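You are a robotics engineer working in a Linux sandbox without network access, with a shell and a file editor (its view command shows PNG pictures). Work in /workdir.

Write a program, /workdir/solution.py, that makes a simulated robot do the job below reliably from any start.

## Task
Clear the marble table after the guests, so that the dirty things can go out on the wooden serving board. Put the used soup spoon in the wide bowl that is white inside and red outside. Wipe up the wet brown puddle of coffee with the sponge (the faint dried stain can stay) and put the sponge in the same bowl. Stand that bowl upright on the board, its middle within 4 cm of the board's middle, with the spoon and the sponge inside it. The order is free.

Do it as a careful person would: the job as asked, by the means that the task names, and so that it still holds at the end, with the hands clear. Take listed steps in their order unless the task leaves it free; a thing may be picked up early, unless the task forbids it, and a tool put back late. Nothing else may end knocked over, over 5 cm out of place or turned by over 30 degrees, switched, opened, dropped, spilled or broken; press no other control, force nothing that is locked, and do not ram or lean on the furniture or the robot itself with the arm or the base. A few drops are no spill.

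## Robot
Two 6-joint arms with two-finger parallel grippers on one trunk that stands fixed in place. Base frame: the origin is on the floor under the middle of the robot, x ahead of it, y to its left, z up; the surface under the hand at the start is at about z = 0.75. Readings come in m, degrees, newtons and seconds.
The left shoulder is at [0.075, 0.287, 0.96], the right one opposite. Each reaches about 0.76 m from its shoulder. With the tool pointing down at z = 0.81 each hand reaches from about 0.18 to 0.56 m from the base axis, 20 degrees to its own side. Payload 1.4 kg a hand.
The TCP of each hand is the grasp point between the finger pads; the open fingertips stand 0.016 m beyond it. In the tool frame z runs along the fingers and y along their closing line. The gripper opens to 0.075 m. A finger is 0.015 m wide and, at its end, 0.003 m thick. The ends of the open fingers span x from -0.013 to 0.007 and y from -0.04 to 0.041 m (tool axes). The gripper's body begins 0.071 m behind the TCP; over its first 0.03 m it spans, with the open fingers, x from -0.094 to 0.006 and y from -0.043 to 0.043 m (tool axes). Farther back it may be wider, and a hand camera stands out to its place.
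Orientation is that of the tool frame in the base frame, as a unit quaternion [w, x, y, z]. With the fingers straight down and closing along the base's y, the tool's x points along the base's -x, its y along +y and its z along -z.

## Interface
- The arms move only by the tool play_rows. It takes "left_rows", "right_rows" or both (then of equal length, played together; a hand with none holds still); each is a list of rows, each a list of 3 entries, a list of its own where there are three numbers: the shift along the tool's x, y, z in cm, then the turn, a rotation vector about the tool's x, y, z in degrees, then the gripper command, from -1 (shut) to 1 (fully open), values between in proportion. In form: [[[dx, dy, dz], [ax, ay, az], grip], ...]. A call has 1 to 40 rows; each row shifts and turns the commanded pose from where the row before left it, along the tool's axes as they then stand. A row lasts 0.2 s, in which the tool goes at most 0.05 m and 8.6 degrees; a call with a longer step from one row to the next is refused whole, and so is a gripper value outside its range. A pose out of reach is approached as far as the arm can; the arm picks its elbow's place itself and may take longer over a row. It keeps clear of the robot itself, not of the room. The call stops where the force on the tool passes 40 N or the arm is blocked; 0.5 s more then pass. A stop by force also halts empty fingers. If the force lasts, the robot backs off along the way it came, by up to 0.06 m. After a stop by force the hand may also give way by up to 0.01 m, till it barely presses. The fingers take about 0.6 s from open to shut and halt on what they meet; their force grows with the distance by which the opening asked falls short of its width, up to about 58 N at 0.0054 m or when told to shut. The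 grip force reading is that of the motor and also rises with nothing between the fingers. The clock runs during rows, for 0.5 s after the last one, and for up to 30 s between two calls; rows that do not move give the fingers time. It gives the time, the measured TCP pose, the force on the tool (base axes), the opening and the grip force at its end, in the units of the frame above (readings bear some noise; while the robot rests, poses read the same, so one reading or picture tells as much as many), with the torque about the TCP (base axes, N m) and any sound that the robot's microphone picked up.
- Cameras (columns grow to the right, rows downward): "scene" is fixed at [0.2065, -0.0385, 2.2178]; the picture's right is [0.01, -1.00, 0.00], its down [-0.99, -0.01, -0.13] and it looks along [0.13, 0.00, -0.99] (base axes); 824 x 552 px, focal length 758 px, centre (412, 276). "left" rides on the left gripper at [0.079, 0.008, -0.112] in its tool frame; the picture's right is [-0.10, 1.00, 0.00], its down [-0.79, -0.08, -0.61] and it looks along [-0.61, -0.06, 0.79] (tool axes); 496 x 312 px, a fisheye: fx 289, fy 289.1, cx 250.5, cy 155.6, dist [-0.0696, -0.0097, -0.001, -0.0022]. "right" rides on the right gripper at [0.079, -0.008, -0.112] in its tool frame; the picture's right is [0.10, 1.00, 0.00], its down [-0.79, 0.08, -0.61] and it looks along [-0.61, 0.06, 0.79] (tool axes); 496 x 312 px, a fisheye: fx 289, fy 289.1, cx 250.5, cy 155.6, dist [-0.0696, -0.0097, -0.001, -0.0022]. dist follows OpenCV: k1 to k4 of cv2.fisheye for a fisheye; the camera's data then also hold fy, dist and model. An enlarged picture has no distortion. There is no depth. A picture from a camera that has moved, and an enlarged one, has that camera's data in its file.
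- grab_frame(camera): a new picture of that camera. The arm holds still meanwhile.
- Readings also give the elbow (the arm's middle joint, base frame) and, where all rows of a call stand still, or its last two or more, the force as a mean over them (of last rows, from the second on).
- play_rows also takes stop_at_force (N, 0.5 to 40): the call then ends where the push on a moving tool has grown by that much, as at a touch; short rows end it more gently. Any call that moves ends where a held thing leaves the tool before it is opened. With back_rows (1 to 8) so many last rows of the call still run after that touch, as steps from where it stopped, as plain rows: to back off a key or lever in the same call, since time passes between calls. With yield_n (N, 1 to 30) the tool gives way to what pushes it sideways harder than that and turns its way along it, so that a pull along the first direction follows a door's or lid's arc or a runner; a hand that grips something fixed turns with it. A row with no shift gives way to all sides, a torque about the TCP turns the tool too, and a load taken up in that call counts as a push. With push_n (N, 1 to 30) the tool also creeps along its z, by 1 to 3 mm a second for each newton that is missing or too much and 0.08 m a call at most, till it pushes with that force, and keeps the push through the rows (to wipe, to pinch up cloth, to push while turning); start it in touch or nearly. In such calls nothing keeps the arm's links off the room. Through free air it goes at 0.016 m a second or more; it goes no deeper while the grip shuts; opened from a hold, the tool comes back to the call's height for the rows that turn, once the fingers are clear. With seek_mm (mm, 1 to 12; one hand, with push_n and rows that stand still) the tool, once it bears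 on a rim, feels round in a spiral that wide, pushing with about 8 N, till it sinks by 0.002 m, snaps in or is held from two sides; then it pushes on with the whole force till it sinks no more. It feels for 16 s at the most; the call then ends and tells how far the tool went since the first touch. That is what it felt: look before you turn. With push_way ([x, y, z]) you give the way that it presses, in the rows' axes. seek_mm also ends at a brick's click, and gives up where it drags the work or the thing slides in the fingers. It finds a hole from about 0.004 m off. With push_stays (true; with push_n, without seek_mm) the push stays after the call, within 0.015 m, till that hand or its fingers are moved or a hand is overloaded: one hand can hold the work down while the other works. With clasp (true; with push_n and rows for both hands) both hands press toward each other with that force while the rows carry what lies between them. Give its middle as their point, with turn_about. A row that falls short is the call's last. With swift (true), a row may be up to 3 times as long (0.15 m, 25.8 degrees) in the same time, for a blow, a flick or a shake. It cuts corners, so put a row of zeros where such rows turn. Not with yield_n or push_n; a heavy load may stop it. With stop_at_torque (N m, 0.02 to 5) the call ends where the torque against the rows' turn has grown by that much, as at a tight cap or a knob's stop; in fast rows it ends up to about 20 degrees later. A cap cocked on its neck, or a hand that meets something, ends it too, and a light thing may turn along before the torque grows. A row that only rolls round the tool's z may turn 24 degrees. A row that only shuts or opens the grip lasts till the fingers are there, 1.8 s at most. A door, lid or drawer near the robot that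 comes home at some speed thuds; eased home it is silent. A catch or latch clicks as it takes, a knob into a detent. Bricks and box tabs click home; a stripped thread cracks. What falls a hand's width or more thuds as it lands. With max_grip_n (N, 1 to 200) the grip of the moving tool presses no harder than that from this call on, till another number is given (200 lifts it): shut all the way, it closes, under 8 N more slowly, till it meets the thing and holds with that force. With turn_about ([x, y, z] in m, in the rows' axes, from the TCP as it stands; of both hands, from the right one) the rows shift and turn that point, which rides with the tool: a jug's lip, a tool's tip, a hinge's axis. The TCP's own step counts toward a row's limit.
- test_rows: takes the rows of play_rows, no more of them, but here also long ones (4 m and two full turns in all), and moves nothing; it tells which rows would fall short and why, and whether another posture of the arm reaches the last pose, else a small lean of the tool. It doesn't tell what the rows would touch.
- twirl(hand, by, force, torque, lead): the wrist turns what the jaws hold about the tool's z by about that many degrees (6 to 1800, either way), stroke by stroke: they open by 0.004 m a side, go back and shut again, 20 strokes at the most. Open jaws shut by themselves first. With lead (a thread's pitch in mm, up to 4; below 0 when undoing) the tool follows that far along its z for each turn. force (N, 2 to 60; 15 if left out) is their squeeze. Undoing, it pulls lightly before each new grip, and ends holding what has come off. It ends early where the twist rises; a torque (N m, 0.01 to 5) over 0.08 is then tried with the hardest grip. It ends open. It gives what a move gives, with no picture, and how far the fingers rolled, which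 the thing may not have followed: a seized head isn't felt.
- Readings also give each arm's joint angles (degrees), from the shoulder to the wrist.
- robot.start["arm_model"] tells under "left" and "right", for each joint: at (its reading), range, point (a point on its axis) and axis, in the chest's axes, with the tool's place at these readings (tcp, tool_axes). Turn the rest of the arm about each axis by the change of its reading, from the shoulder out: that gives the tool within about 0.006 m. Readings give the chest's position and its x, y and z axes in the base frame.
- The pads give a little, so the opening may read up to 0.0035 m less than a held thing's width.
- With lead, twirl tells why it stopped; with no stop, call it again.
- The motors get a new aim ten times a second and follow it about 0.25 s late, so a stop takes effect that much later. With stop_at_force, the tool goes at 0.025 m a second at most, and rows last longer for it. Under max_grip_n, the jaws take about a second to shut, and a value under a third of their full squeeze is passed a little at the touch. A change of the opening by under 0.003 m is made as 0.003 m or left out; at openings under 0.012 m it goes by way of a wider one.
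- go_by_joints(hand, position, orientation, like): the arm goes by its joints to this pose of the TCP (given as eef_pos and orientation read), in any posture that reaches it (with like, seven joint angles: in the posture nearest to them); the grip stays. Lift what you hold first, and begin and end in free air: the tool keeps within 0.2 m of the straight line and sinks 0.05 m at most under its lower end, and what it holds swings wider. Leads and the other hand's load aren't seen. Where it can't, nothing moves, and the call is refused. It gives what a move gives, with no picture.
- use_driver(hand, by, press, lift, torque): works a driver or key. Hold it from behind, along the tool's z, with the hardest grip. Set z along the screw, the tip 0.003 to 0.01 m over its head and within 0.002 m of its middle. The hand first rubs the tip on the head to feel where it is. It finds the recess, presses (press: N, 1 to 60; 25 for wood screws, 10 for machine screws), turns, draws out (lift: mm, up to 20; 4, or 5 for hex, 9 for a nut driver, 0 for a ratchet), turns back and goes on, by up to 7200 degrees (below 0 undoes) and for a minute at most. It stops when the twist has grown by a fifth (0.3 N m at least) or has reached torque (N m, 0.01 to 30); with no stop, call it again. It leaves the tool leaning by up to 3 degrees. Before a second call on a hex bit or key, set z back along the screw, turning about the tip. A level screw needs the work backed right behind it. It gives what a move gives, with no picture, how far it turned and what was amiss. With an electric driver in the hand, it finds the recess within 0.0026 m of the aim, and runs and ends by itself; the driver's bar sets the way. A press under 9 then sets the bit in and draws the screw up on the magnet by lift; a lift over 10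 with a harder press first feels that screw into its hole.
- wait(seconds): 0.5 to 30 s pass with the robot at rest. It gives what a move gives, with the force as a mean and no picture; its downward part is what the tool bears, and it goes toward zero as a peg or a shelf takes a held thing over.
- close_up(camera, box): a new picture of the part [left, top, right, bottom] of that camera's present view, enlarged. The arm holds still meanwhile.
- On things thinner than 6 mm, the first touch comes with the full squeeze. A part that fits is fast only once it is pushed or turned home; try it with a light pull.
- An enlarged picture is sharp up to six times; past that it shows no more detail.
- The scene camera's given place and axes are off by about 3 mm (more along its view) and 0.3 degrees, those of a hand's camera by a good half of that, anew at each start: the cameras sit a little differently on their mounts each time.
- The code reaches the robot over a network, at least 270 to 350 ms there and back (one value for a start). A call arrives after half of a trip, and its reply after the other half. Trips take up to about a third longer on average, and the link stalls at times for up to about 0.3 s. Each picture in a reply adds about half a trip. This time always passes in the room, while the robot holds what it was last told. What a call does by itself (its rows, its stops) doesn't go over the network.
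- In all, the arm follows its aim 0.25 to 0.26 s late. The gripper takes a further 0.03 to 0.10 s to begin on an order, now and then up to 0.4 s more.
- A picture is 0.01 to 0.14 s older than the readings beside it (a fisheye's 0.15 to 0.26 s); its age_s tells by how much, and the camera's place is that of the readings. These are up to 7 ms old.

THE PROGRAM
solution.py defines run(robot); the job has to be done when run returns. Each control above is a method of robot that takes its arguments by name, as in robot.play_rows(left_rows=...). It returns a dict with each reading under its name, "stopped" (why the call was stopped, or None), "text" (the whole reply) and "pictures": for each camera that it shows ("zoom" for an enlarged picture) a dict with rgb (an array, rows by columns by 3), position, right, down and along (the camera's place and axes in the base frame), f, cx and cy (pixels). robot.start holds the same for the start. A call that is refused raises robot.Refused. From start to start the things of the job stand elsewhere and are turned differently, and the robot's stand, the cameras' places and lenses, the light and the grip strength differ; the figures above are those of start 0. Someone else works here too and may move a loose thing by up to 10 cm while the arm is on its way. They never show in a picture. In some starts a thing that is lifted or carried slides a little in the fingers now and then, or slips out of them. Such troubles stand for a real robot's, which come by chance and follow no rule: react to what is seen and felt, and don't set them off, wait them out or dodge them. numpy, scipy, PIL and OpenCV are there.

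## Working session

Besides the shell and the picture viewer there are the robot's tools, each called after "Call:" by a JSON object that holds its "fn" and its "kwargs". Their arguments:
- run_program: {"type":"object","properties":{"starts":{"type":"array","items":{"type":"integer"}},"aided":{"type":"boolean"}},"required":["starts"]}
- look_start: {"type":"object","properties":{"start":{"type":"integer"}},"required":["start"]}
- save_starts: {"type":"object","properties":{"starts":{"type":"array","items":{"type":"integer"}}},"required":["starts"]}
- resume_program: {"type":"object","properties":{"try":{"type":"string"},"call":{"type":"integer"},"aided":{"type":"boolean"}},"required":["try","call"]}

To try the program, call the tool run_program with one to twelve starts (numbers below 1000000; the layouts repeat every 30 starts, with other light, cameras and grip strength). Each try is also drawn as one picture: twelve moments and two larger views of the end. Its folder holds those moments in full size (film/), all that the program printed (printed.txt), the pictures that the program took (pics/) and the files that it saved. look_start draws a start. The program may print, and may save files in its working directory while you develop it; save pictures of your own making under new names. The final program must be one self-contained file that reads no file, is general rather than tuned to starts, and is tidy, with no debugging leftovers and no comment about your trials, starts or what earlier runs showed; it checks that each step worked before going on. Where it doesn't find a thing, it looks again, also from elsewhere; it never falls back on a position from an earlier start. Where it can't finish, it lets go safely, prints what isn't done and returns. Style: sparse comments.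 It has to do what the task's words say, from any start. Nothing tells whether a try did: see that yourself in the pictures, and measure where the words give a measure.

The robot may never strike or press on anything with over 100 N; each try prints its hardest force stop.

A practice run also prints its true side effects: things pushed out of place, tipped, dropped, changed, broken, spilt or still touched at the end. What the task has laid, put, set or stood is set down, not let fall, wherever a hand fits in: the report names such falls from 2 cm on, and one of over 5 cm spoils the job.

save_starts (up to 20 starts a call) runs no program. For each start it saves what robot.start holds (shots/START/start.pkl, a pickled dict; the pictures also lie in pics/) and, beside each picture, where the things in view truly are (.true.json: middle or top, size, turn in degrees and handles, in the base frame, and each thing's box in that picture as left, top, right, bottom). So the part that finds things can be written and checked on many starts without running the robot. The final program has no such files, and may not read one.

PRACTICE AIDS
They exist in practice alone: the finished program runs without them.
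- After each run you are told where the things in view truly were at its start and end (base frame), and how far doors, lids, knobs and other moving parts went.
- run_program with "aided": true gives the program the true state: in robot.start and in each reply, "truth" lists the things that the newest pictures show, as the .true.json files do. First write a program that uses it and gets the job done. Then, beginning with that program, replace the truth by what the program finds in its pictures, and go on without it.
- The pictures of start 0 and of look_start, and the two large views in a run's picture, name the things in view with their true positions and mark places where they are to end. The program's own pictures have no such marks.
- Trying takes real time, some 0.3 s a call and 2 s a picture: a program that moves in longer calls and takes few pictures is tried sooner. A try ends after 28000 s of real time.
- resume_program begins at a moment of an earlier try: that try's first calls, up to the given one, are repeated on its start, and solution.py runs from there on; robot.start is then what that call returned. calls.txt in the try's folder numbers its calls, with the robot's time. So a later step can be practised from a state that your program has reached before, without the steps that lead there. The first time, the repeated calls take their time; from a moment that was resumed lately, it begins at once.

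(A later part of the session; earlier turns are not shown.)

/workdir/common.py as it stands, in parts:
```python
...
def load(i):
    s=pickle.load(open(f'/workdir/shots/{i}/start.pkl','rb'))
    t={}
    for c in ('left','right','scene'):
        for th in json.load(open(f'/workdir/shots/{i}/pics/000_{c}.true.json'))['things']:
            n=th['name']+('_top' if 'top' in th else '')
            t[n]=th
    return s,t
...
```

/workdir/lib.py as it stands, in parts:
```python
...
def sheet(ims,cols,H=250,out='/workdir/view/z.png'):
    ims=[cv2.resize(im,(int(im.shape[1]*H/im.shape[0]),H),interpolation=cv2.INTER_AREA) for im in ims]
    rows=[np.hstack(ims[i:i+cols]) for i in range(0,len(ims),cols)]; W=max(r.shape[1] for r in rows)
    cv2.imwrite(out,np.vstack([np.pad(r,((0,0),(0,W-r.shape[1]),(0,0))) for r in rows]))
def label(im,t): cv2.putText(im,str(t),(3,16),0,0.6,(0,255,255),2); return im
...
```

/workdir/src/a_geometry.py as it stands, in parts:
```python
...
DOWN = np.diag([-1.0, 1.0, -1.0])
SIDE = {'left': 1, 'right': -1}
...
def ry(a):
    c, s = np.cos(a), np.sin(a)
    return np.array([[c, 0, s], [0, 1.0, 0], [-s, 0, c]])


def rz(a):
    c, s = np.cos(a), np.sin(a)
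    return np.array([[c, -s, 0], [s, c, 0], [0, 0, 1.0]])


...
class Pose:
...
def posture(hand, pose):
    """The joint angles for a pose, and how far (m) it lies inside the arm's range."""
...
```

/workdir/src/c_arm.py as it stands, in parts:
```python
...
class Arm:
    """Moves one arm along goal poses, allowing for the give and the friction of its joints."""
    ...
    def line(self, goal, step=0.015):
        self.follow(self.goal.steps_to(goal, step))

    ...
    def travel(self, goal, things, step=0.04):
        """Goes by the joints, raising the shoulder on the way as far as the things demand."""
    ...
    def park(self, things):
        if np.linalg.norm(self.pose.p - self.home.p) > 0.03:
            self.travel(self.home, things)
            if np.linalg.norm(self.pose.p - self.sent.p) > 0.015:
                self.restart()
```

```bash
cd /workdir && cut -c1-220 runs/013_start19/printed.txt | grep -v '^\.\.\.'
```

```text
#1 3s l travel<park p[200 450 1000] err[-0 0 -0] rot[0.1 0.6 0.2] F[2 2 0] w74.9 g0 
#2 6s r travel<park p[201 -450 998] err[1 1 -2] rot[0.0 0.4 0.0] F[4 -4 3] w74.9 g0 
#3 pic scene g spoon[318 50 759]t0y51 bowl[584 66 792]t0y99 sponge[558 312 766]top0.782 board[389 -171 759]t0y178
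#4 pic zoom g
#5 pic zoom g
== survey {'board': ('[380 -182 750]', -1), 'sponge': ('[556 302 750]', 146), 'bowl': ('[580 56 750]', 0), 'spoon': ('[314 37 750]', 53)} inside set() coffee 6085 {'board': 0.98, 'sponge': 0.99, 'bowl': 0.87, 'spoon': 0.
-- plan_bowl ease 0.97 left 0.1s
#6 15s l travel<approach p[463 136 903] err[1 2 3] rot[-0.2 -0.2 0.6] F[-0 0 2] w45.9 g0 
#7 16s l line<approach p[475 128 875] err[-2 4 0] rot[0.1 0.4 0.6] F[-5 3 1] w45.9 g0 
#8 pic left approach
   found [581 53 742] yaw 0 shift [1 -3] sure 0.34
#9 18s l line<approach p[490 114 846] err[-0 -1 -0] rot[-0.0 -0.2 -0.3] F[-6 5 2] w45.9 g0 
#10 pic left approach
   found [581 53 742] yaw 0 shift [0 0] sure 0.30
#11 20s l line<move_bowl p[520 97 799] err[0 -0 1] rot[0.1 0.0 -0.1] F[-5 2 2] w45.9 g0 
#12 22s l jaws<close_on p[526 94 804] err[6 -4 7] rot[-0.7 -1.3 0.1] F[-2 1 1] w9.9 g52 
#13 pic left step bowl[585 46 800]t15y84
#14 24s l bear<move_bowl p[527 94 806] err[7 -4 8] rot[-1.1 -1.7 -0.0] F[-3 1 -2] w9.9 g52 
#15 26s l line<move_bowl p[521 97 834] err[1 -1 -9] rot[0.1 0.2 -0.0] F[2 -1 -9] w9.9 g52 
#16 27s l line<move_bowl p[496 67 846] err[1 -1 2] rot[-0.0 0.1 -0.2] F[7 -3 -8] w9.9 g52 
#17 29s l line<move_bowl p[471 37 846] err[1 -1 2] rot[0.0 0.1 -0.3] F[3 -3 -9] w9.9 g52 
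#18 31s l line<move_bowl p[446 6 846] err[0 -2 2] rot[0.1 0.1 -0.6] F[5 -4 -6] w9.9 g53 
#19 32s l line<move_bowl p[422 -22 846] err[1 1 3] rot[0.1 0.2 -0.3] F[-1 2 -6] w9.9 g52 
#20 34s l line<move_bowl p[398 -54 852] err[1 -1 9] rot[-0.5 -0.4 -0.4] F[-2 3 -4] w9.9 g53 
#21 36s l line<move_bowl p[375 -85 856] err[1 -1 12] rot[-1.2 -0.6 -0.2] F[-2 5 -3] w9.9 g52 
#22 37s l line<move_bowl p[352 -115 856] err[2 1 13] rot[-0.9 -0.4 -0.1] F[-3 6 -5] w9.9 g53 
#23 pic scene step bowl[382 -187 847]t15y54
#24 39s l line<move_bowl p[352 -118 828] err[2 -2 7] rot[-0.8 -0.2 0.0] F[-1 0 -2] w9.9 g52 
#25 41s l move_bowl<step p[352 -117 824] err[2 -1 9] rot[-0.7 -0.1 -0.0] F[-1 4 4] w9.9 g52 
#26 43s l jaws<let_go p[352 -116 820] err[1 -1 4] rot[-0.4 0.1 0.1] F[-1 0 3] w45.9 g0 
#27 45s l line<move_bowl p[325 -68 894] err[3 -2 -4] rot[-0.2 0.2 0.1] F[3 -4 -1] w45.9 g0 
#28 53s l travel<park p[200 450 997] err[0 -0 -3] rot[-0.2 0.5 -0.3] F[0 -1 -1] w45.9 g0 
#29 pic scene g bowl[393 -182 810]t0y53
#30 pic zoom g
#31 pic zoom g
== survey {'board': ('[378 -184 750]', 0), 'sponge': ('[555 301 750]', 148), 'bowl': ('[390 -192 768]', 0), 'spoon': ('[315 37 750]', 53)} inside set() coffee 6087 {'board': 1.0, 'sponge': 0.99, 'bowl': 0.85, 'spoon': 0.
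-- plan_spoon ease 0.80 right 0.1s
#32 59s r travel<approach p[303 20 852] err[0 -1 5] rot[0.5 -0.0 -0.5] F[-1 -2 0] w50.2 g0 
#33 60s r line<approach p[304 23 823] err[2 2 6] rot[1.0 -0.3 -0.5] F[1 1 4] w50.2 g0 
#34 pic right approach
   found [315 73 750] yaw 52 shift [0 36] sure 0.79
#35 62s r line<approach p[300 54 790] err[-2 -3 -2] rot[-0.2 -0.1 0.9] F[-4 -7 0] w50.2 g0 
#36 pic right approach
   found [312 70 750] yaw 51 shift [-2 -3] sure 0.71
#37 64s r line<touch_down p[301 58 768] err[2 4 4] rot[-0.1 -0.0 0.2] F[5 5 2] w49.8 g0 
#38 66s r line<touch_down p[301 58 767] err[2 3 8] rot[-0.1 -0.0 0.2] F[-1 -1 4] w49.8 g0 
#39 67s r line<put_spoon p[301 58 768] err[1 3 3] rot[-0.1 -0.0 0.2] F[2 1 2] w50.2 g0 
#40 pic right step
#41 70s r jaws<close_on p[300 57 767] err[1 3 2] rot[-0.2 -0.1 -0.2] F[-4 -6 2] w6.9 g39 
#42 72s r line<put_spoon p[296 51 791] err[-3 -3 -14] rot[-1.9 1.0 -0.2] F[-0 -1 -3] w6.9 g39 
#43 pic right step spoon[314 45 782]t6y50
#44 77s r travel<lower_into_bowl p[414 -244 963] err[0 5 3] rot[1.3 -0.8 -0.2] F[-2 -1 1] w6.9 g39 
#45 78s r line<lower_into_bowl p[413 -246 938] err[-1 3 2] rot[1.1 -0.2 -0.1] F[2 3 0] w6.9 g39 
#46 pic scene put_spoon spoon[418 -245 928]t38y114
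#47 pic right lower_into_bowl
   found [391 -175 772] yaw 0 shift [1 17] sure 0.34
#48 81s r line<lower_into_bowl p[416 -236 893] err[1 -4 -1] rot[-0.2 0.5 0.2] F[0 0 2] w6.9 g39 
#49 pic right lower_into_bowl spoon[421 -237 885]t39y115
   found [389 -175 768] yaw 0 shift [-2 0] sure 0.44
#50 84s r line<lower_into_bowl p[415 -231 866] err[0 1 1] rot[0.2 -0.3 0.1] F[0 -0 2] w6.9 g39 
#51 pic right put_spoon spoon[420 -232 857]t39y114
#52 85s r jaws<let_go p[414 -231 865] err[-0 1 1] rot[0.1 -0.4 0.1] F[0 -0 2] w28.1 g0 
#53 pic right put_spoon spoon[420 -232 831]t39y114
#54 88s r line<lower_into_bowl p[412 -233 955] err[-3 -0 -10] rot[-0.8 0.9 -0.1] F[0 0 -2] w28.1 g0 
#55 94s r travel<park p[201 -453 1000] err[1 -3 -0] rot[-0.1 0.3 0.8] F[2 -2 1] w28.1 g0 
#56 pic scene g
#57 pic zoom g
#58 pic zoom g
== survey {'board': ('[378 -184 750]', 0), 'sponge': ('[555 301 750]', 148), 'bowl': ('[390 -192 768]', 0), 'spoon': ('[412 -245 834]', 113)} inside {'spoon'} coffee 4734 {'board': 1.0, 'sponge': 0.99, 'bowl': 0.84, 'spo
#59 99s l travel<approach p[548 306 870] err[-4 3 5] rot[0.5 -0.1 0.8] F[3 1 0] w74.9 g0 
#60 101s l line<approach p[553 305 842] err[1 2 7] rot[0.4 -0.6 0.6] F[-0 0 1] w74.9 g0 
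#61 pic left approach
   found [555 307 750] yaw 155 shift [0 6] sure 1.00
#62 102s l line<approach p[551 305 809] err[-0 -4 -0] rot[-0.4 -0.1 -0.9] F[-7 1 1] w74.9 g0 
#63 pic left approach
   found [553 311 750] yaw 152 shift [-2 5] sure 1.00
#64 105s l line<touch_down p[554 316 769] err[5 3 7] rot[0.4 -1.1 0.7] F[-4 -0 5] w74.9 g0 
#65 107s l line<take_sponge p[547 314 770] err[-3 1 -8] rot[0.2 0.9 0.4] F[3 0 -2] w74.9 g0 
#66 108s l line<take_sponge p[550 313 779] err[0 0 0] rot[0.2 -0.1 0.2] F[6 1 -2] w74.9 g0 
#67 pic left wipe sponge[561 328 783]top0.815
#68 112s l jaws<close_on p[549 313 780] err[-0 -0 2] rot[-0.2 -0.1 -0.0] F[-2 0 -1] w27.1 g7 
#69 114s l line<take_sponge p[548 312 812] err[-2 -1 -2] rot[-0.1 0.2 -0.2] F[2 -0 -4] w25.7 g9 
#70 pic left wipe sponge[548 313 814]top0.847
#71 118s l travel<wipe p[390 284 810] err[-0 1 -3] rot[-0.3 0.7 -0.0] F[5 -0 -0] w25.7 g9 
#72 119s l line<wipe p[393 284 797] err[2 1 3] rot[-0.3 -0.3 -0.0] F[-1 1 1] w25.7 g9 
#73 121s l line<wipe p[392 284 778] err[1 0 -1] rot[0.3 -0.3 -0.2] F[-4 1 4] w25.7 g9 
#74 122s l bear<wipe p[391 284 775] err[0 1 -3] rot[0.5 -0.3 0.1] F[-5 0 5] w25.7 g9 
#75 126s l line<wipe p[383 171 772] err[-7 21 -6] rot[4.4 1.1 0.6] F[-4 6 7] w25.7 g9 
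#76 127s l line<wipe p[377 166 772] err[5 16 -6] rot[3.9 -1.0 0.8] F[4 2 3] w25.7 g8 
#77 130s l line<wipe p[376 268 774] err[4 -15 -4] rot[-2.3 -0.5 -0.1] F[2 -3 4] w25.7 g9 
#78 132s l line<wipe p[362 275 775] err[10 -8 -3] rot[-1.4 -1.9 0.0] F[5 -4 2] w25.7 g9 
#79 135s l line<wipe p[344 169 773] err[-8 18 -5] rot[4.0 1.0 0.2] F[-2 5 5] w25.7 g8 
#80 pic left step sponge[346 173 781]top0.815
#81 137s l bear<wipe p[348 163 775] err[-5 13 -3] rot[3.2 0.7 0.3] F[-1 1 2] w25.7 g9 
#82 139s l line<wipe p[350 155 803] err[-3 4 -10] rot[1.3 0.7 0.4] F[0 2 -3] w25.7 g9 
#83 141s l travel<lay_sponge_aside p[334 96 812] err[0 4 -1] rot[0.1 -0.0 0.6] F[-2 2 -1] w25.7 g9 
#84 142s l line<lay_sponge_aside p[338 92 795] err[4 -0 2] rot[-0.1 -0.4 0.5] F[-0 1 2] w25.7 g9 
#85 144s l line<lay_sponge_aside p[334 92 777] err[-0 0 2] rot[0.1 -0.0 -0.2] F[-0 0 3] w25.7 g9 
#86 145s l jaws<let_go p[335 91 776] err[0 -1 1] rot[-0.1 -0.4 -0.3] F[0 -0 2] w74.9 g0 
#87 147s l line<lay_sponge_aside p[330 95 828] err[-4 3 -10] rot[0.8 0.8 -0.3] F[-0 2 -2] w74.9 g0 
#88 150s l travel<park p[199 449 997] err[-1 -1 -3] rot[-0.2 0.8 0.1] F[-0 -2 -2] w74.9 g0 
#89 pic scene g sponge[341 95 783]top0.815

Traceback (most recent call last):
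  File "solution.py", line 881, in run
    _run(s)
    ~~~~^^^
  File "solution.py", line 803, in run
    job.survey()
    ~~~~~~~~~~^^
  File "solution.py", line 844, in g
    out = f(self, *a, **k)
  File "solution.py", line 597, in survey
    if apart(things['sponge'].p, bowl.p) < 0.06:
             ~~~~~~^^^^^^^^^^
KeyError: 'sponge'
```

View /workdir/runs/013_start19/film.png

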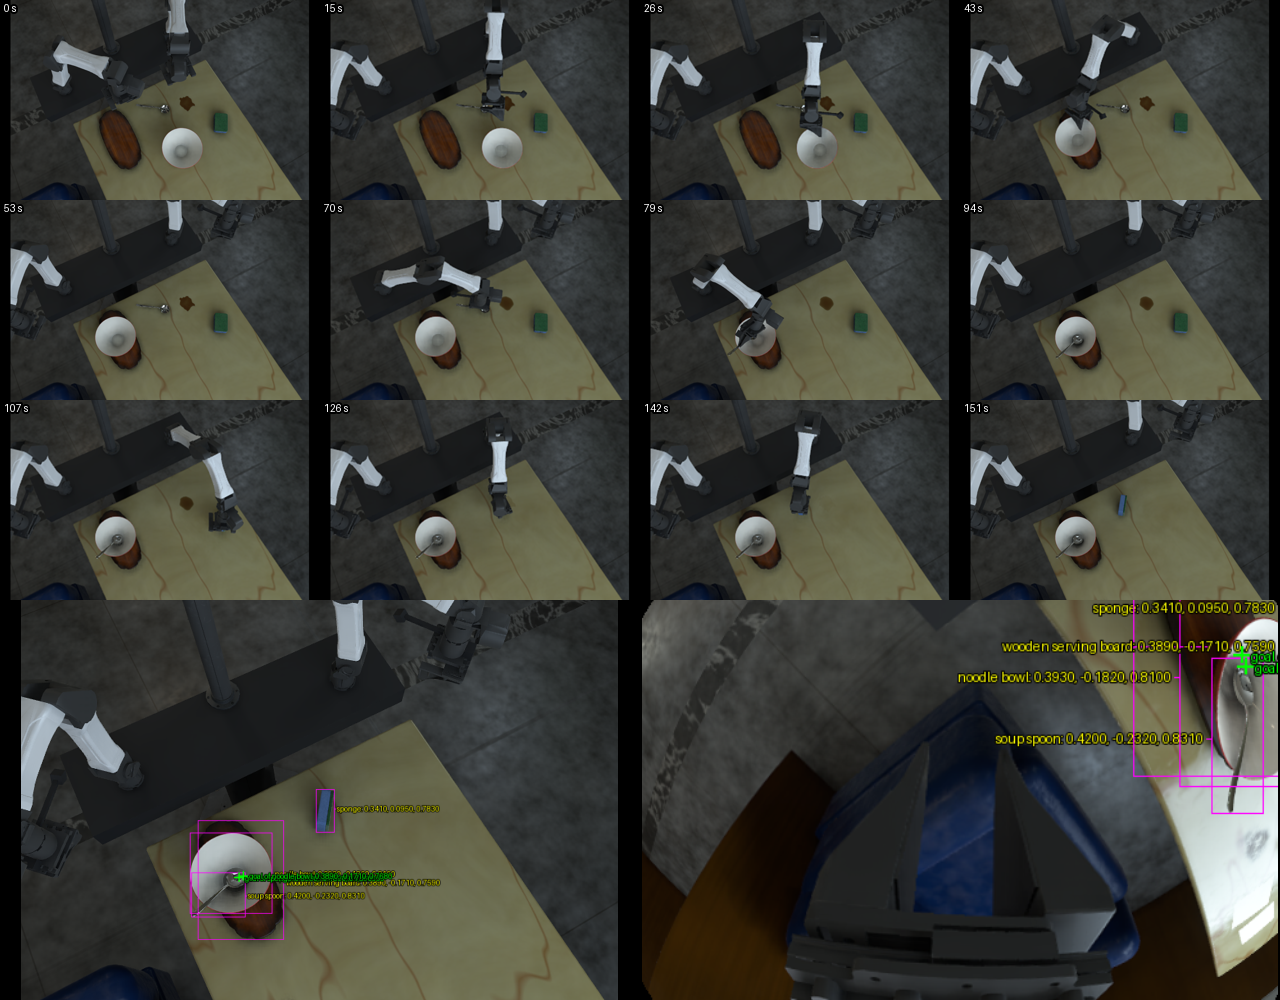

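View /workdir/runs/013_start7/film.png

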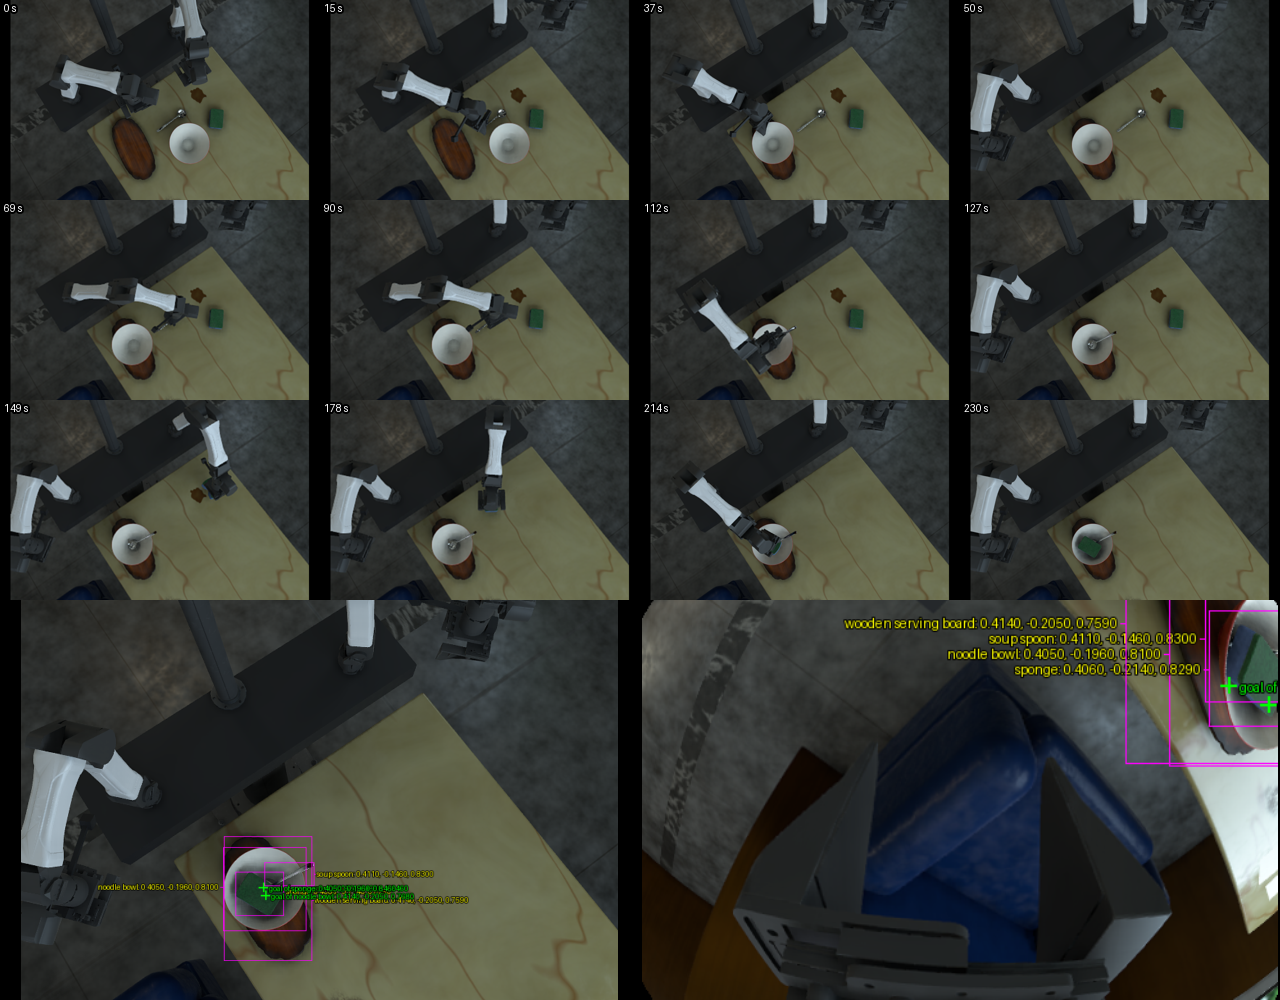

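```bash
cd /workdir && cut -c1-200 runs/013_start7/printed.txt | grep -v '^\.\.\.' | sed -n '28,200p'; ls runs/013_start19/pics | grep png | tr '\n' ' '
```

```text
#24 40s r move_bowl<step p[341 -199 823] err[4 4 4] rot[0.9 -0.9 0.0] F[-0 0 3] w10.1 g55 
#25 42s r jaws<let_go p[340 -201 822] err[2 3 2] rot[0.8 -0.6 -0.1] F[-2 -0 3] w46.0 g0 
#26 44s r line<move_bowl p[282 -219 899] err[-0 -0 -3] rot[-0.0 0.4 0.3] F[1 -2 -4] w46.0 g0 
#27 50s r travel<park p[199 -449 999] err[-1 1 -1] rot[-0.1 0.0 0.3] F[-1 4 -2] w46.0 g0 
#28 pic scene g bowl[405 -196 810]t0y-14
#29 pic zoom g
#30 pic zoom g
== survey {'board': ('[410 -204 750]', 173), 'sponge': ('[537 217 750]', 137), 'bowl': ('[408 -194 768]', 0), 'spoon': ('[415 26 750]', 91)} inside set() coffee 6034 {'board': 0.95, 'sponge': 1.0, 'bo
-- plan_spoon ease 0.71 right 0.0s
#31 58s r travel<approach p[414 7 853] err[-1 1 6] rot[0.2 0.1 -0.5] F[-5 -6 0] w50.3 g0 
#32 59s r line<approach p[416 11 826] err[1 5 9] rot[0.9 -0.6 -0.4] F[-1 0 2] w50.3 g0 
#33 pic right approach
   found [412 35 750] yaw 97 shift [-3 9] sure 0.86
#34 61s r line<approach p[416 11 791] err[2 -3 -1] rot[-0.3 0.2 -0.2] F[-9 -8 2] w50.3 g0 
#35 pic right approach
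   found [411 35 750] yaw 97 shift [-1 0] sure 0.77
#36 63s r line<touch_down p[414 14 768] err[1 -0 4] rot[0.3 -0.2 0.2] F[1 -0 3] w50.3 g0 
#37 64s r line<touch_down p[414 15 768] err[1 -0 9] rot[0.3 -0.2 0.2] F[1 1 4] w50.3 g0 
#38 65s r line<put_spoon p[414 14 768] err[1 -0 2] rot[0.3 -0.2 0.2] F[3 2 2] w50.3 g0 
#39 pic right step
#40 69s r jaws<close_on p[412 13 768] err[-2 -1 1] rot[-0.2 0.1 0.3] F[-6 -6 2] w7.4 g44 
#41 71s r line<put_spoon p[408 9 788] err[-5 -6 -18] rot[-1.6 1.4 0.4] F[1 0 -3] w7.4 g44 
#42 pic right step spoon[404 21 778]t2y90
#43 73s r travel<lower_into_bowl p[422 12 846] err[0 0 0] rot[0.0 0.0 0.0] F[-7 -6 -1] w0.0 g42 the right arm was stopped (stopped in row 3 (right hand): the held thing left the tool; the commanded po
SETBACK the right arm was stopped (stopped in row 3 (right hand): the held thing left the tool; the commanded pose is now the measured one)
#44 74s r jaws<run p[422 13 845] err[0 1 -0] rot[0.0 0.0 0.0] F[-5 -5 0] w40.2 g0 
#45 76s r line<run p[417 7 904] err[-3 0 -12] rot[-0.8 0.8 0.1] F[-6 -4 -3] w40.2 g0 
#46 82s r travel<park p[203 -450 998] err[3 -0 -2] rot[-0.4 0.3 0.7] F[3 -0 -0] w40.2 g0 
#47 pic scene g spoon[409 15 759]t13y91
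#48 pic zoom g
#49 pic zoom g
== survey {'board': ('[410 -204 750]', 173), 'sponge': ('[537 217 750]', 137), 'bowl': ('[408 -194 768]', 0), 'spoon': ('[413 15 750]', 93)} inside set() coffee 6024 {'board': 0.95, 'sponge': 1.0, 'bo
-- plan_spoon ease 0.65 right 0.0s
#50 90s r travel<approach p[412 -8 846] err[-2 -2 -1] rot[-0.1 0.2 -0.2] F[-8 -8 -0] w49.9 g0 
#51 91s r line<approach p[415 -4 821] err[0 1 4] rot[0.4 -0.2 -0.0] F[-2 -2 1] w49.9 g0 
#52 pic right approach
   found [409 23 750] yaw 99 shift [-4 9] sure 0.83
#53 93s r line<approach p[414 2 791] err[1 -2 -1] rot[-0.2 -0.0 -0.2] F[-7 -7 2] w49.9 g0 
#54 pic right approach
   found [409 24 750] yaw 100 shift [0 1] sure 0.73
#55 95s r line<touch_down p[413 6 768] err[1 1 4] rot[0.0 -0.2 0.1] F[-3 -4 4] w49.9 g0 
#56 96s r line<touch_down p[413 6 768] err[0 1 8] rot[0.0 -0.2 0.1] F[0 1 6] w49.9 g0 
#57 97s r line<put_spoon p[413 6 768] err[0 1 3] rot[0.0 -0.2 0.1] F[1 1 3] w49.9 g0 
#58 pic right step
#59 101s r jaws<close_on p[407 4 767] err[-5 -1 2] rot[-0.5 1.0 0.2] F[-3 -3 3] w7.0 g43 
#60 103s r line<put_spoon p[406 2 788] err[-6 -2 -18] rot[-1.0 1.6 0.2] F[0 0 -2] w7.0 g43 
#61 pic right step spoon[402 14 779]t17y89
#62 112s r travel<lower_into_bowl p[409 -131 958] err[1 1 -2] rot[-1.3 -0.7 0.6] F[2 -0 1] w7.0 g44 
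#63 113s r line<lower_into_bowl p[408 -131 934] err[0 1 -1] rot[-1.3 -0.7 0.6] F[-2 1 0] w7.0 g44 
#64 pic scene put_spoon spoon[408 -144 917]t42y-101
#65 pic right lower_into_bowl
   found [413 -189 772] yaw 0 shift [5 5] sure 0.42
#66 116s r line<lower_into_bowl p[414 -129 895] err[1 -2 0] rot[0.1 0.2 -0.3] F[-1 -1 2] w7.0 g43 
#67 pic right lower_into_bowl spoon[414 -143 878]t44y-103
   found [409 -189 768] yaw 0 shift [-4 0] sure 0.45
#68 118s r line<lower_into_bowl p[415 -128 863] err[2 -1 -1] rot[0.1 -0.0 -0.2] F[-0 -1 1] w7.0 g44 
#69 pic right put_spoon spoon[415 -142 847]t44y-103
#70 120s r jaws<let_go p[413 -128 862] err[0 -1 -2] rot[0.4 0.1 -0.4] F[-1 -0 0] w28.1 g0 
#71 pic right put_spoon spoon[411 -146 830]t39y-103
#72 123s r line<lower_into_bowl p[411 -126 955] err[-2 1 -9] rot[0.3 1.2 -0.3] F[-0 -1 -2] w28.1 g0 
#73 127s r travel<park p[207 -450 998] err[7 0 -2] rot[-0.2 -0.4 0.0] F[1 -1 1] w28.1 g0 
#74 pic scene g
#75 pic zoom g
#76 pic zoom g
== survey {'board': ('[410 -204 750]', 173), 'sponge': ('[537 217 750]', 137), 'bowl': ('[408 -194 768]', 0), 'spoon': ('[408 -136 834]', -90)} inside {'spoon'} coffee 6025 {'board': 0.95, 'sponge': 1
#77 132s l travel<approach p[532 223 865] err[-1 4 0] rot[-0.2 0.7 0.8] F[-4 0 1] w74.9 g0 
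#78 134s l line<approach p[535 221 839] err[1 2 4] rot[-0.3 -0.0 0.6] F[5 -1 2] w74.9 g0 
#79 pic left approach
   found [530 213 750] yaw 141 shift [-7 -4] sure 1.00
#80 135s l line<approach p[525 215 807] err[-2 -0 -3] rot[-0.3 0.2 -0.6] F[6 -0 0] w74.9 g0 
#81 pic left approach
   found [529 215 750] yaw 141 shift [-1 2] sure 1.00
#82 138s l line<touch_down p[527 215 768] err[1 -2 5] rot[0.0 -0.4 0.0] F[-3 2 4] w74.9 g0 
#83 139s l line<take_sponge p[521 217 770] err[-5 -0 -7] rot[-0.3 1.2 0.2] F[-2 -0 -1] w74.9 g0 
#84 140s l line<take_sponge p[524 218 774] err[-2 1 -3] rot[0.1 0.9 0.2] F[-7 1 0] w74.9 g0 
#85 pic left wipe sponge[532 214 766]top0.782
#86 144s l jaws<close_on p[527 216 777] err[1 -1 0] rot[-0.0 -0.1 0.1] F[6 -2 -0] w41.3 g8 
#87 146s l line<take_sponge p[524 217 808] err[-2 0 -4] rot[-0.0 0.6 0.1] F[-1 -1 -2] w38.2 g8 
#88 pic left wipe sponge[528 214 795]top0.813
#89 150s l travel<wipe p[395 285 809] err[-3 -1 -2] rot[-0.6 1.6 -0.2] F[2 -1 -1] w38.2 g8 
#90 151s l line<wipe p[397 284 795] err[-0 -2 4] rot[-0.7 0.3 -0.2] F[1 -1 2] w38.2 g8 
#91 152s l line<wipe p[397 286 777] err[-0 -0 -0] rot[-0.2 -0.2 0.1] F[-3 1 4] w38.6 g8 
#92 154s l bear<wipe p[396 286 773] err[-1 0 -3] rot[-0.1 -0.1 0.2] F[0 -1 6] w38.6 g9 
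#93 157s l line<wipe p[392 168 772] err[-5 18 -5] rot[3.4 0.6 1.1] F[-3 6 6] w38.6 g8 
#94 158s l line<wipe p[381 160 772] err[10 10 -5] rot[2.4 -1.8 1.1] F[8 -1 1] w38.6 g9 
#95 162s l line<wipe p[370 276 772] err[-1 -10 -5] rot[-2.0 0.4 0.1] F[4 -4 3] w38.6 g9 
#96 163s l line<wipe p[352 282 772] err[6 -4 -4] rot[-1.0 -1.3 0.4] F[5 -2 2] w38.6 g8 
#97 166s l line<wipe p[339 166 772] err[-7 17 -5] rot[3.1 0.7 0.8] F[-2 4 5] w38.6 g8 
#98 pic left step sponge[345 171 766]top0.783
#99 169s l bear<wipe p[342 162 774] err[-4 12 -3] rot[2.5 0.6 0.9] F[2 0 1] w38.6 g8 
#100 170s l line<wipe p[342 156 803] err[-3 7 -9] rot[1.1 0.5 0.5] F[1 -0 -5] w38.2 g8 
#101 172s l travel<lay_sponge_aside p[326 82 814] err[-2 2 2] rot[-0.5 0.4 0.8] F[-0 1 0] w38.2 g8 
#102 174s l line<lay_sponge_aside p[329 79 797] err[1 -1 5] rot[-0.3 0.5 0.7] F[0 -0 2] w38.2 g8 
#103 175s l line<lay_sponge_aside p[328 79 777] err[-1 -1 3] rot[-0.7 -0.3 0.1] F[-0 1 3] w38.6 g8 
#104 177s l jaws<let_go p[327 80 774] err[-2 0 0] rot[-0.4 -0.0 -0.1] F[-1 1 2] w74.9 g0 
#105 178s l line<lay_sponge_aside p[325 83 826] err[-3 3 -10] rot[0.5 0.9 -0.3] F[-0 -1 -4] w74.9 g0 
#106 182s l travel<park p[197 450 996] err[-3 0 -4] rot[-0.6 1.2 0.8] F[-1 -1 -3] w74.9 g0 
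#107 pic scene g sponge[333 79 766]top0.782
#108 pic zoom g
#109 pic zoom g
== survey {'board': ('[410 -204 750]', 173), 'sponge': ('[336 81 750]', 147), 'bowl': ('[408 -194 768]', 0), 'spoon': ('[408 -136 834]', -90)} inside {'spoon'} coffee None {'board': 0.95, 'sponge': 1.
#110 191s r travel<approach p[343 75 861] err[0 -2 -2] rot[-0.7 -0.7 -0.1] F[-1 -1 1] w74.9 g0 
#111 193s r line<approach p[345 78 834] err[2 1 1] rot[-0.0 -0.8 0.1] F[0 1 1] w74.9 g0 
#112 pic right approach
   found [332 93 750] yaw 157 shift [-4 12] sure 1.00
#113 195s r line<approach p[338 90 808] err[-1 -0 -0] rot[0.1 0.5 -0.3] F[1 0 1] w74.9 g0 
#114 pic right approach
   found [332 94 750] yaw 152 shift [0 1] sure 1.00
#115 198s r line<touch_down p[340 93 773] err[1 3 12] rot[0.8 -0.4 0.7] F[6 5 6] w74.9 g0 
#116 199s r line<take_sponge p[337 88 776] err[-2 -1 -6] rot[-0.2 0.5 0.7] F[-2 -1 -0] w74.9 g0 
#117 200s r line<take_sponge p[339 89 778] err[-0 -0 -4] rot[-0.5 0.3 -0.2] F[-4 -4 -2] w74.9 g0 
#118 pic right put_sponge
#119 204s r jaws<close_on p[339 91 780] err[0 1 -2] rot[-0.3 0.1 -0.3] F[8 5 -0] w41.0 g8 
#120 206s r line<take_sponge p[339 90 812] err[0 -0 -5] rot[-0.6 0.3 -0.3] F[-0 -0 -2] w37.1 g9 
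#121 pic right put_sponge sponge[334 81 797]top0.816
#122 212s r travel<lower_into_bowl p[402 -207 941] err[1 3 0] rot[-0.2 -0.3 0.7] F[-5 -0 -1] w37.1 g8 
#123 213s r line<lower_into_bowl p[402 -207 916] err[1 3 1] rot[-0.2 -0.2 0.7] F[0 0 3] w37.1 g8 
#124 pic scene put_sponge sponge[403 -203 908]top0.928
#125 pic right lower_into_bowl
   found [405 -205 768] yaw 0 shift [-3 -11] sure 0.18
#126 216s r line<lower_into_bowl p[398 -222 870] err[0 -1 -0] rot[-0.2 -0.2 -0.6] F[-0 1 2] w37.1 g9 
#127 pic right lower_into_bowl sponge[399 -218 862]top0.882
   found [405 -191 760] yaw 0 shift [0 14] sure 0.36
#128 218s r line<lower_into_bowl p[401 -221 843] err[3 -0 2] rot[0.1 -0.3 0.0] F[2 2 2] w37.1 g8 
#129 pic right put_sponge sponge[402 -217 836]top0.856
#130 220s r jaws<let_go p[401 -221 842] err[3 0 1] rot[0.1 -0.2 0.1] F[1 0 2] w67.9 g0 
#131 pic right put_sponge sponge[406 -214 829]top0.851
#132 223s r line<lower_into_bowl p[395 -222 934] err[-3 -2 -7] rot[-0.0 1.0 0.1] F[-2 -1 -3] w67.9 g0 
#133 228s r travel<park p[202 -448 996] err[2 2 -4] rot[0.6 0.2 0.8] F[1 0 -2] w67.9 g0 
#134 pic scene g
#135 pic zoom g
#136 pic zoom g
== survey {'board': ('[410 -204 750]', 173), 'sponge': ('[402 -214 750]', 29), 'bowl': ('[408 -194 768]', 0), 'spoon': ('[408 -136 834]', -90)} inside {'spoon', 'sponge'} coffee None {'board': 0.95, '

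000_left.png 000_right.png 000_scene.png 004_scene.png 005_zoom.png 006_zoom.png 010_left.png 012_left.png 016_left.png 028_scene.png 036_scene.png 037_zoom.png 038_zoom.png 042_right.png 044_right.png 049_right.png 053_right.png 057_scene.png 058_right.png 060_right.png 062_right.png 065_right.png 069_scene.png 070_zoom.png 071_zoom.png 075_left.png 077_left.png 082_left.png 086_left.png 099_left.png 110_scene.png 
```

```bash
cd /workdir && cat > fr.py <<'EOF'
from lib import *
# usage: fr.py run cols height n...  raw frames
fr=pickle.load(open(sys.argv[1]+'/frames.pkl','rb')); d={str(f['n']):f for f in fr}
sheet([label(d[n]['cam']['rgb'][...,::-1].copy(),n) for n in sys.argv[4:]],int(sys.argv[2]),int(sys.argv[3]))
EOF
python3 fr.py runs/013_start19 3 312 61 63 67 70 80 40 43 51 53
```

```text
(no output)
```

View /workdir/view/z.png

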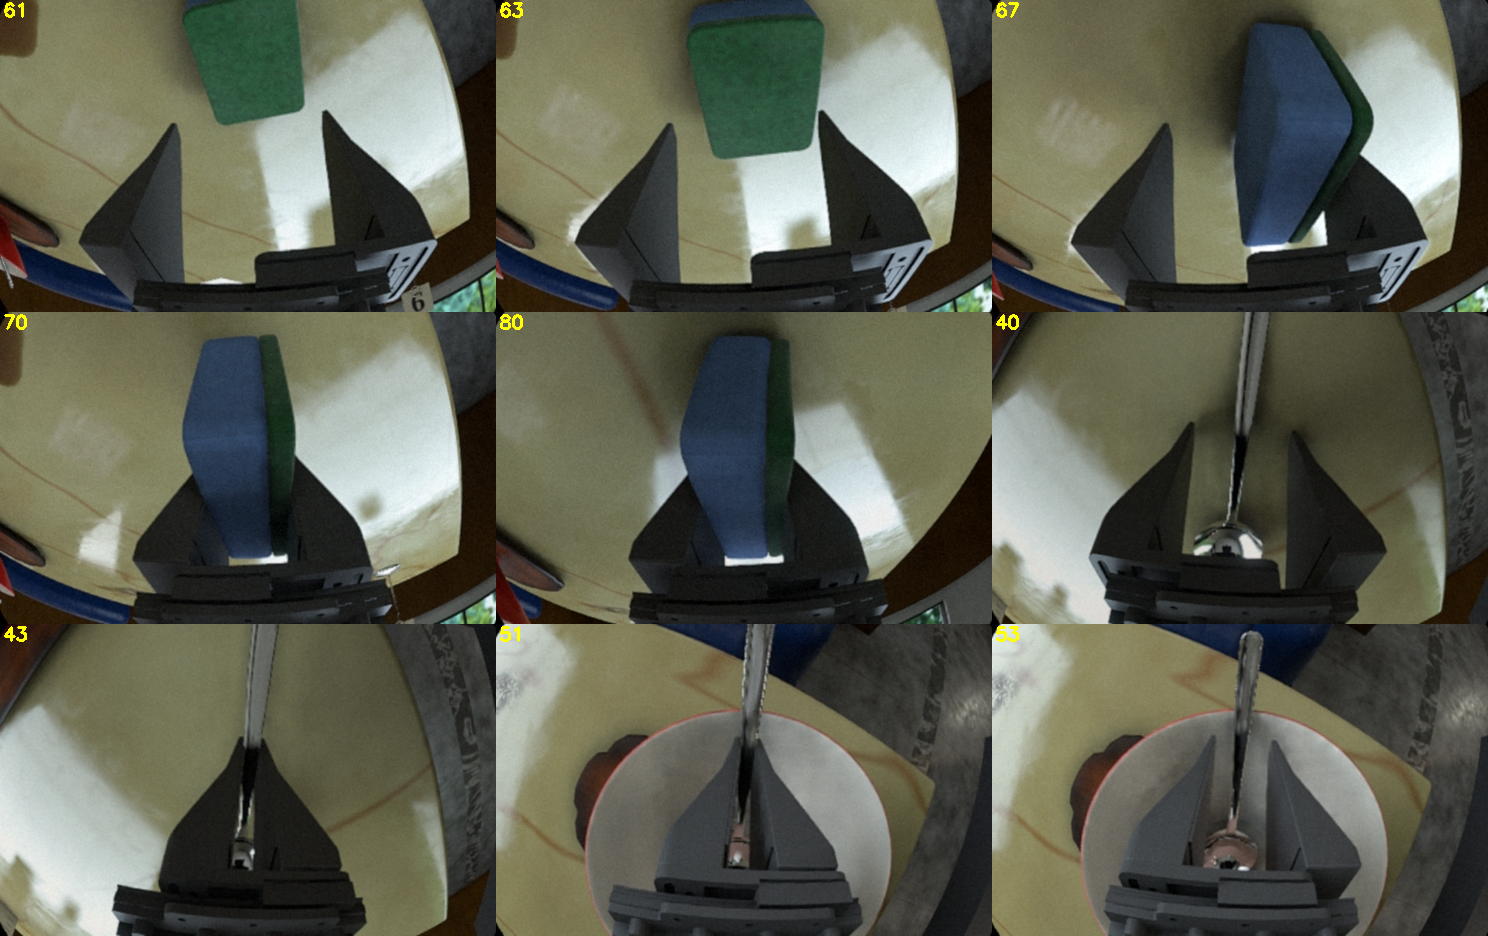

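```bash
cd /workdir && python3 fr.py runs/013_start7 4 270 64 65 67 76 124 125 127 129 131 136 75 108
```

```text
(no output)
```

View /workdir/view/z.png

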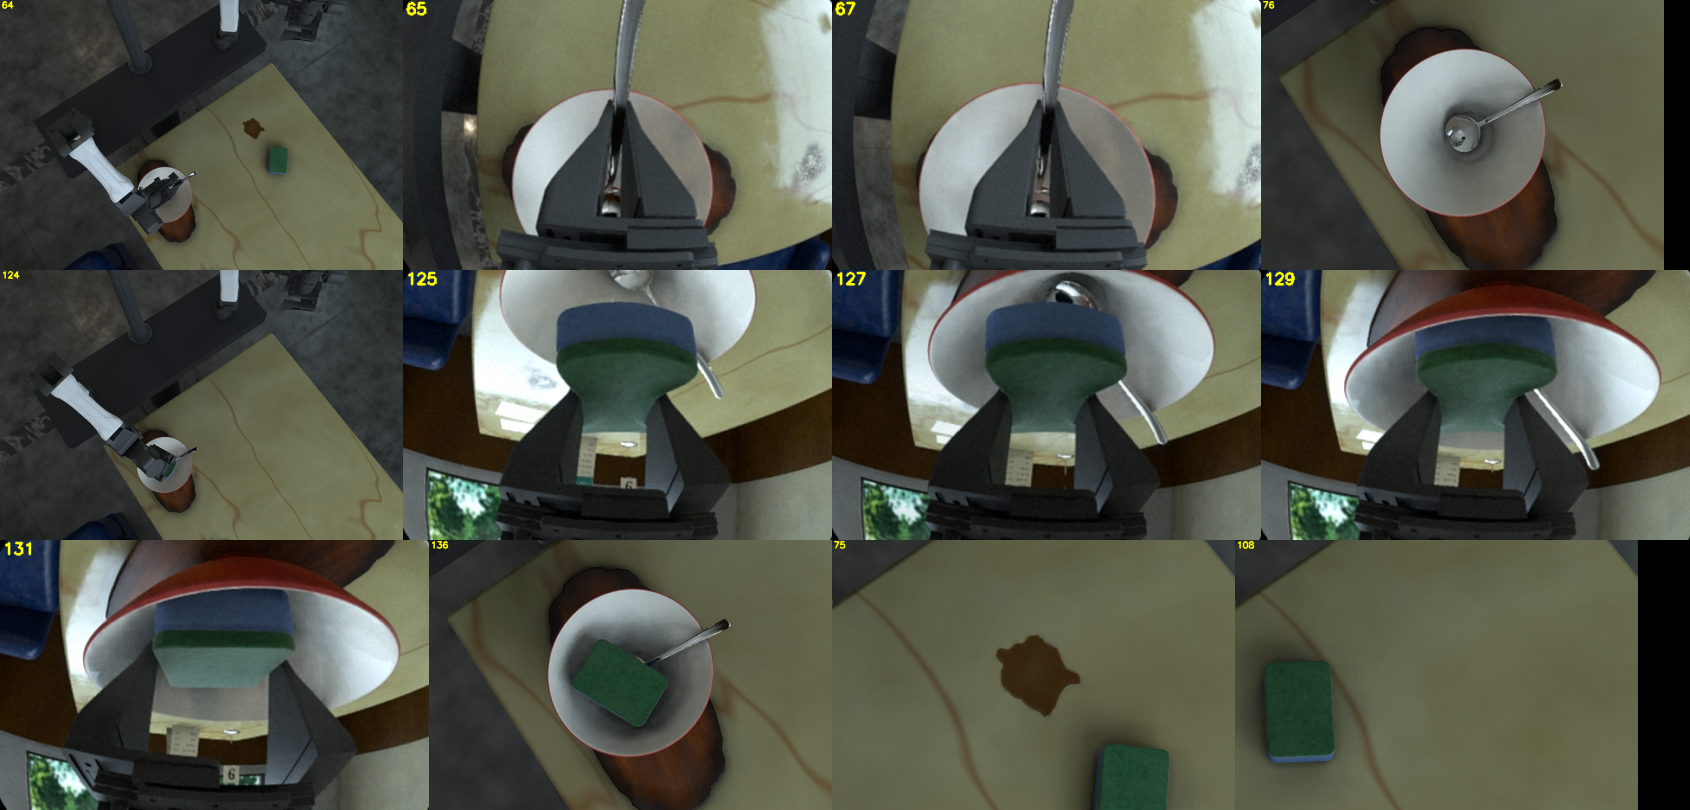

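```bash
cd /workdir && mkdir -p dev && cat > dev/fric.py <<'EOF'
import pickle
def run(robot):
    rng = np.random.default_rng(1); log = []
    arms = {h: Arm(robot, h) for h in SIDE}
    for a in arms.values(): a.park({})
    for h, a in arms.items():
        for k in range(4):
            base = Pose((0.3 + 0.07 * k, SIDE[h] * rng.uniform(0.05, 0.3), 0.95), rz(rng.uniform(-1, 1)) @ ry(-0.12 * k) @ DOWN)
            a.travel(base, {})
            for i in range(9):
                d = rng.normal(size=3); d *= rng.choice([0.004, 0.01, 0.03]) / np.linalg.norm(d)
                g = a.goal + d
                if abs(g.p[2] - .95) > .03: g = a.goal + -d
                q0 = posture(h, a.pose)[0]; c0 = posture(h, a.sent)[0]
                a.line(g, rng.choice([0.006, 0.015]))
                log.append((h, c0, q0, posture(h, a.sent)[0], posture(h, a.pose)[0]))
        a.park({})
    pickle.dump(log, open('fric.pkl', 'wb'))
EOF
cat src/a_geometry.py src/b_vision.py src/c_arm.py dev/fric.py > solution.py
```

```text
(no output)
```

Call:
{"fn": "run_program", "kwargs": {"starts": [3,5,38], "aided": true}}

```text
start 3: the program ran to its end; ended at 136 s after 84 calls; force stops 0; side effects: dish sponge was laid on the spill, not wiped over it; picture: runs/014_start3/film.png
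truly, at the start (base frame, m): soup spoon middle [0.36, 0.072, 0.759], turned 55.0 degrees; noodle bowl middle [0.579, 0.045, 0.792], turned -2.0 degrees; sponge middle [0.582, 0.217, 0.766]; wooden serving board top [0.417, -0.249, 0.768], turned 18.0 degrees; wooden serving board middle [0.417, -0.249, 0.759], turned 18.0 degrees
truly, at the end (base frame, m): soup spoon middle [0.36, 0.072, 0.759], turned 55.0 degrees; noodle bowl middle [0.579, 0.045, 0.792], turned -2.0 degrees; sponge middle [0.582, 0.217, 0.766]; wooden serving board top [0.417, -0.249, 0.768], turned 18.0 degrees; wooden serving board middle [0.417, -0.249, 0.759], turned 18.0 degrees

start 5: the program ran to its end; ended at 135 s after 84 calls; force stops 0; side effects: dish sponge was laid on the spill, not wiped over it; picture: runs/014_start5/film.png
truly, at the start (base frame, m): soup spoon middle [0.333, 0.076, 0.759], turned 97.0 degrees; noodle bowl middle [0.654, 0.026, 0.792], turned 149.0 degrees; sponge middle [0.636, 0.245, 0.766]; wooden serving board top [0.551, -0.219, 0.768], turned 8.0 degrees; wooden serving board middle [0.551, -0.219, 0.759], turned 8.0 degrees
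truly, at the end (base frame, m): soup spoon middle [0.333, 0.076, 0.759], turned 97.0 degrees; noodle bowl middle [0.654, 0.026, 0.792], turned 149.0 degrees; sponge middle [0.636, 0.245, 0.766]; wooden serving board top [0.551, -0.219, 0.768], turned 8.0 degrees

start 38: the program ran to its end; ended at 136 s after 84 calls; force stops 0; side effects: dish sponge was laid on the spill, not wiped over it; picture: runs/014_start38/film.png
truly, at the start (base frame, m): soup spoon middle [0.398, 0.005, 0.759], turned -89.0 degrees; noodle bowl middle [0.576, -0.019, 0.792], turned 88.0 degrees; sponge middle [0.618, 0.199, 0.766]; wooden serving board top [0.52, -0.247, 0.768], turned 171.0 degrees; wooden serving board middle [0.52, -0.247, 0.759], turned 171.0 degrees
truly, at the end (base frame, m): soup spoon middle [0.398, 0.005, 0.759], turned -89.0 degrees; noodle bowl middle [0.576, -0.019, 0.792], turned 88.0 degrees; sponge middle [0.618, 0.199, 0.766]; wooden serving board top [0.52, -0.247, 0.768], turned 171.0 degrees
```

```bash
cd /workdir && cat > t7.py <<'EOF'
from lib import *
im=np.full((6*160,6*280,3),255,np.uint8)
for c,(s,h) in enumerate(product((3,5,38),SIDE)):
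    L=[l for l in pickle.load(open(f'runs/014_start{s}/fric.pkl','rb')) if l[0]==h]
    c0,q0,c1,q1=[np.degrees([l[k] for l in L]) for k in (1,2,3,4)]
    out=[]
    for j in range(6):
        want=c1[:,j]-q0[:,j]; lag=c1[:,j]-q1[:,j]
        big=np.abs(want)>1.2
        out.append(f'{lag[big&(want>0)].mean():.2f}±{lag[big&(want>0)].std():.2f}/{lag[big&(want<0)].mean():.2f}±{lag[big&(want<0)].std():.2f}')
        x0,y0=c*280+140,j*160+80
        cv2.line(im,(x0-135,y0),(x0+135,y0),(200,200,200)); cv2.line(im,(x0,y0-75),(x0,y0+75),(200,200,200))
        for k in (-1,1): cv2.line(im,(x0-135,y0+60*k),(x0+135,y0+60*k),(230,230,230))
        for w,l in zip(want,lag): cv2.circle(im,(int(x0+np.clip(w,-4.4,4.4)*30),int(y0-l*60)),2,(200,0,0),-1)
    print(s,h,*out)
cv2.imwrite('view/z.png',im)
EOF
python3 t7.py 2>/dev/null
```

```text
3 left 0.06±0.03/-0.24±0.10 0.60±0.10/-0.82±0.25 0.63±0.30/-0.37±0.23 0.07±0.23/-0.53±0.22 nan±nan/nan±nan 0.11±0.11/-0.25±0.04
3 right 0.33±0.11/-0.14±0.10 0.72±0.23/-0.64±0.18 0.29±0.33/-0.57±0.32 0.37±0.20/-0.32±0.23 nan±nan/nan±nan 0.39±0.11/-0.47±0.11
5 left 0.02±0.07/-0.27±0.08 0.90±0.22/-0.50±0.24 0.23±0.33/-0.64±0.33 0.32±0.18/-0.31±0.22 nan±nan/nan±nan 0.20±0.12/-0.41±0.05
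5 right 0.28±0.11/-0.18±0.10 0.54±0.15/-0.87±0.24 0.80±0.40/-0.14±0.36 0.19±0.14/-0.42±0.37 nan±nan/nan±nan 0.28±0.07/-0.20±0.11
38 left 0.16±0.17/-0.16±0.12 0.87±0.35/-0.40±0.20 0.18±0.34/-0.73±0.44 0.38±0.31/-0.18±0.27 nan±nan/nan±nan 0.27±0.14/-0.11±0.13
38 right 0.25±0.07/-0.26±0.09 0.57±0.27/-0.72±0.16 0.28±0.59/-0.31±0.45 0.09±0.24/-0.25±0.22 nan±nan/nan±nan 0.42±0.12/-0.28±0.18
```

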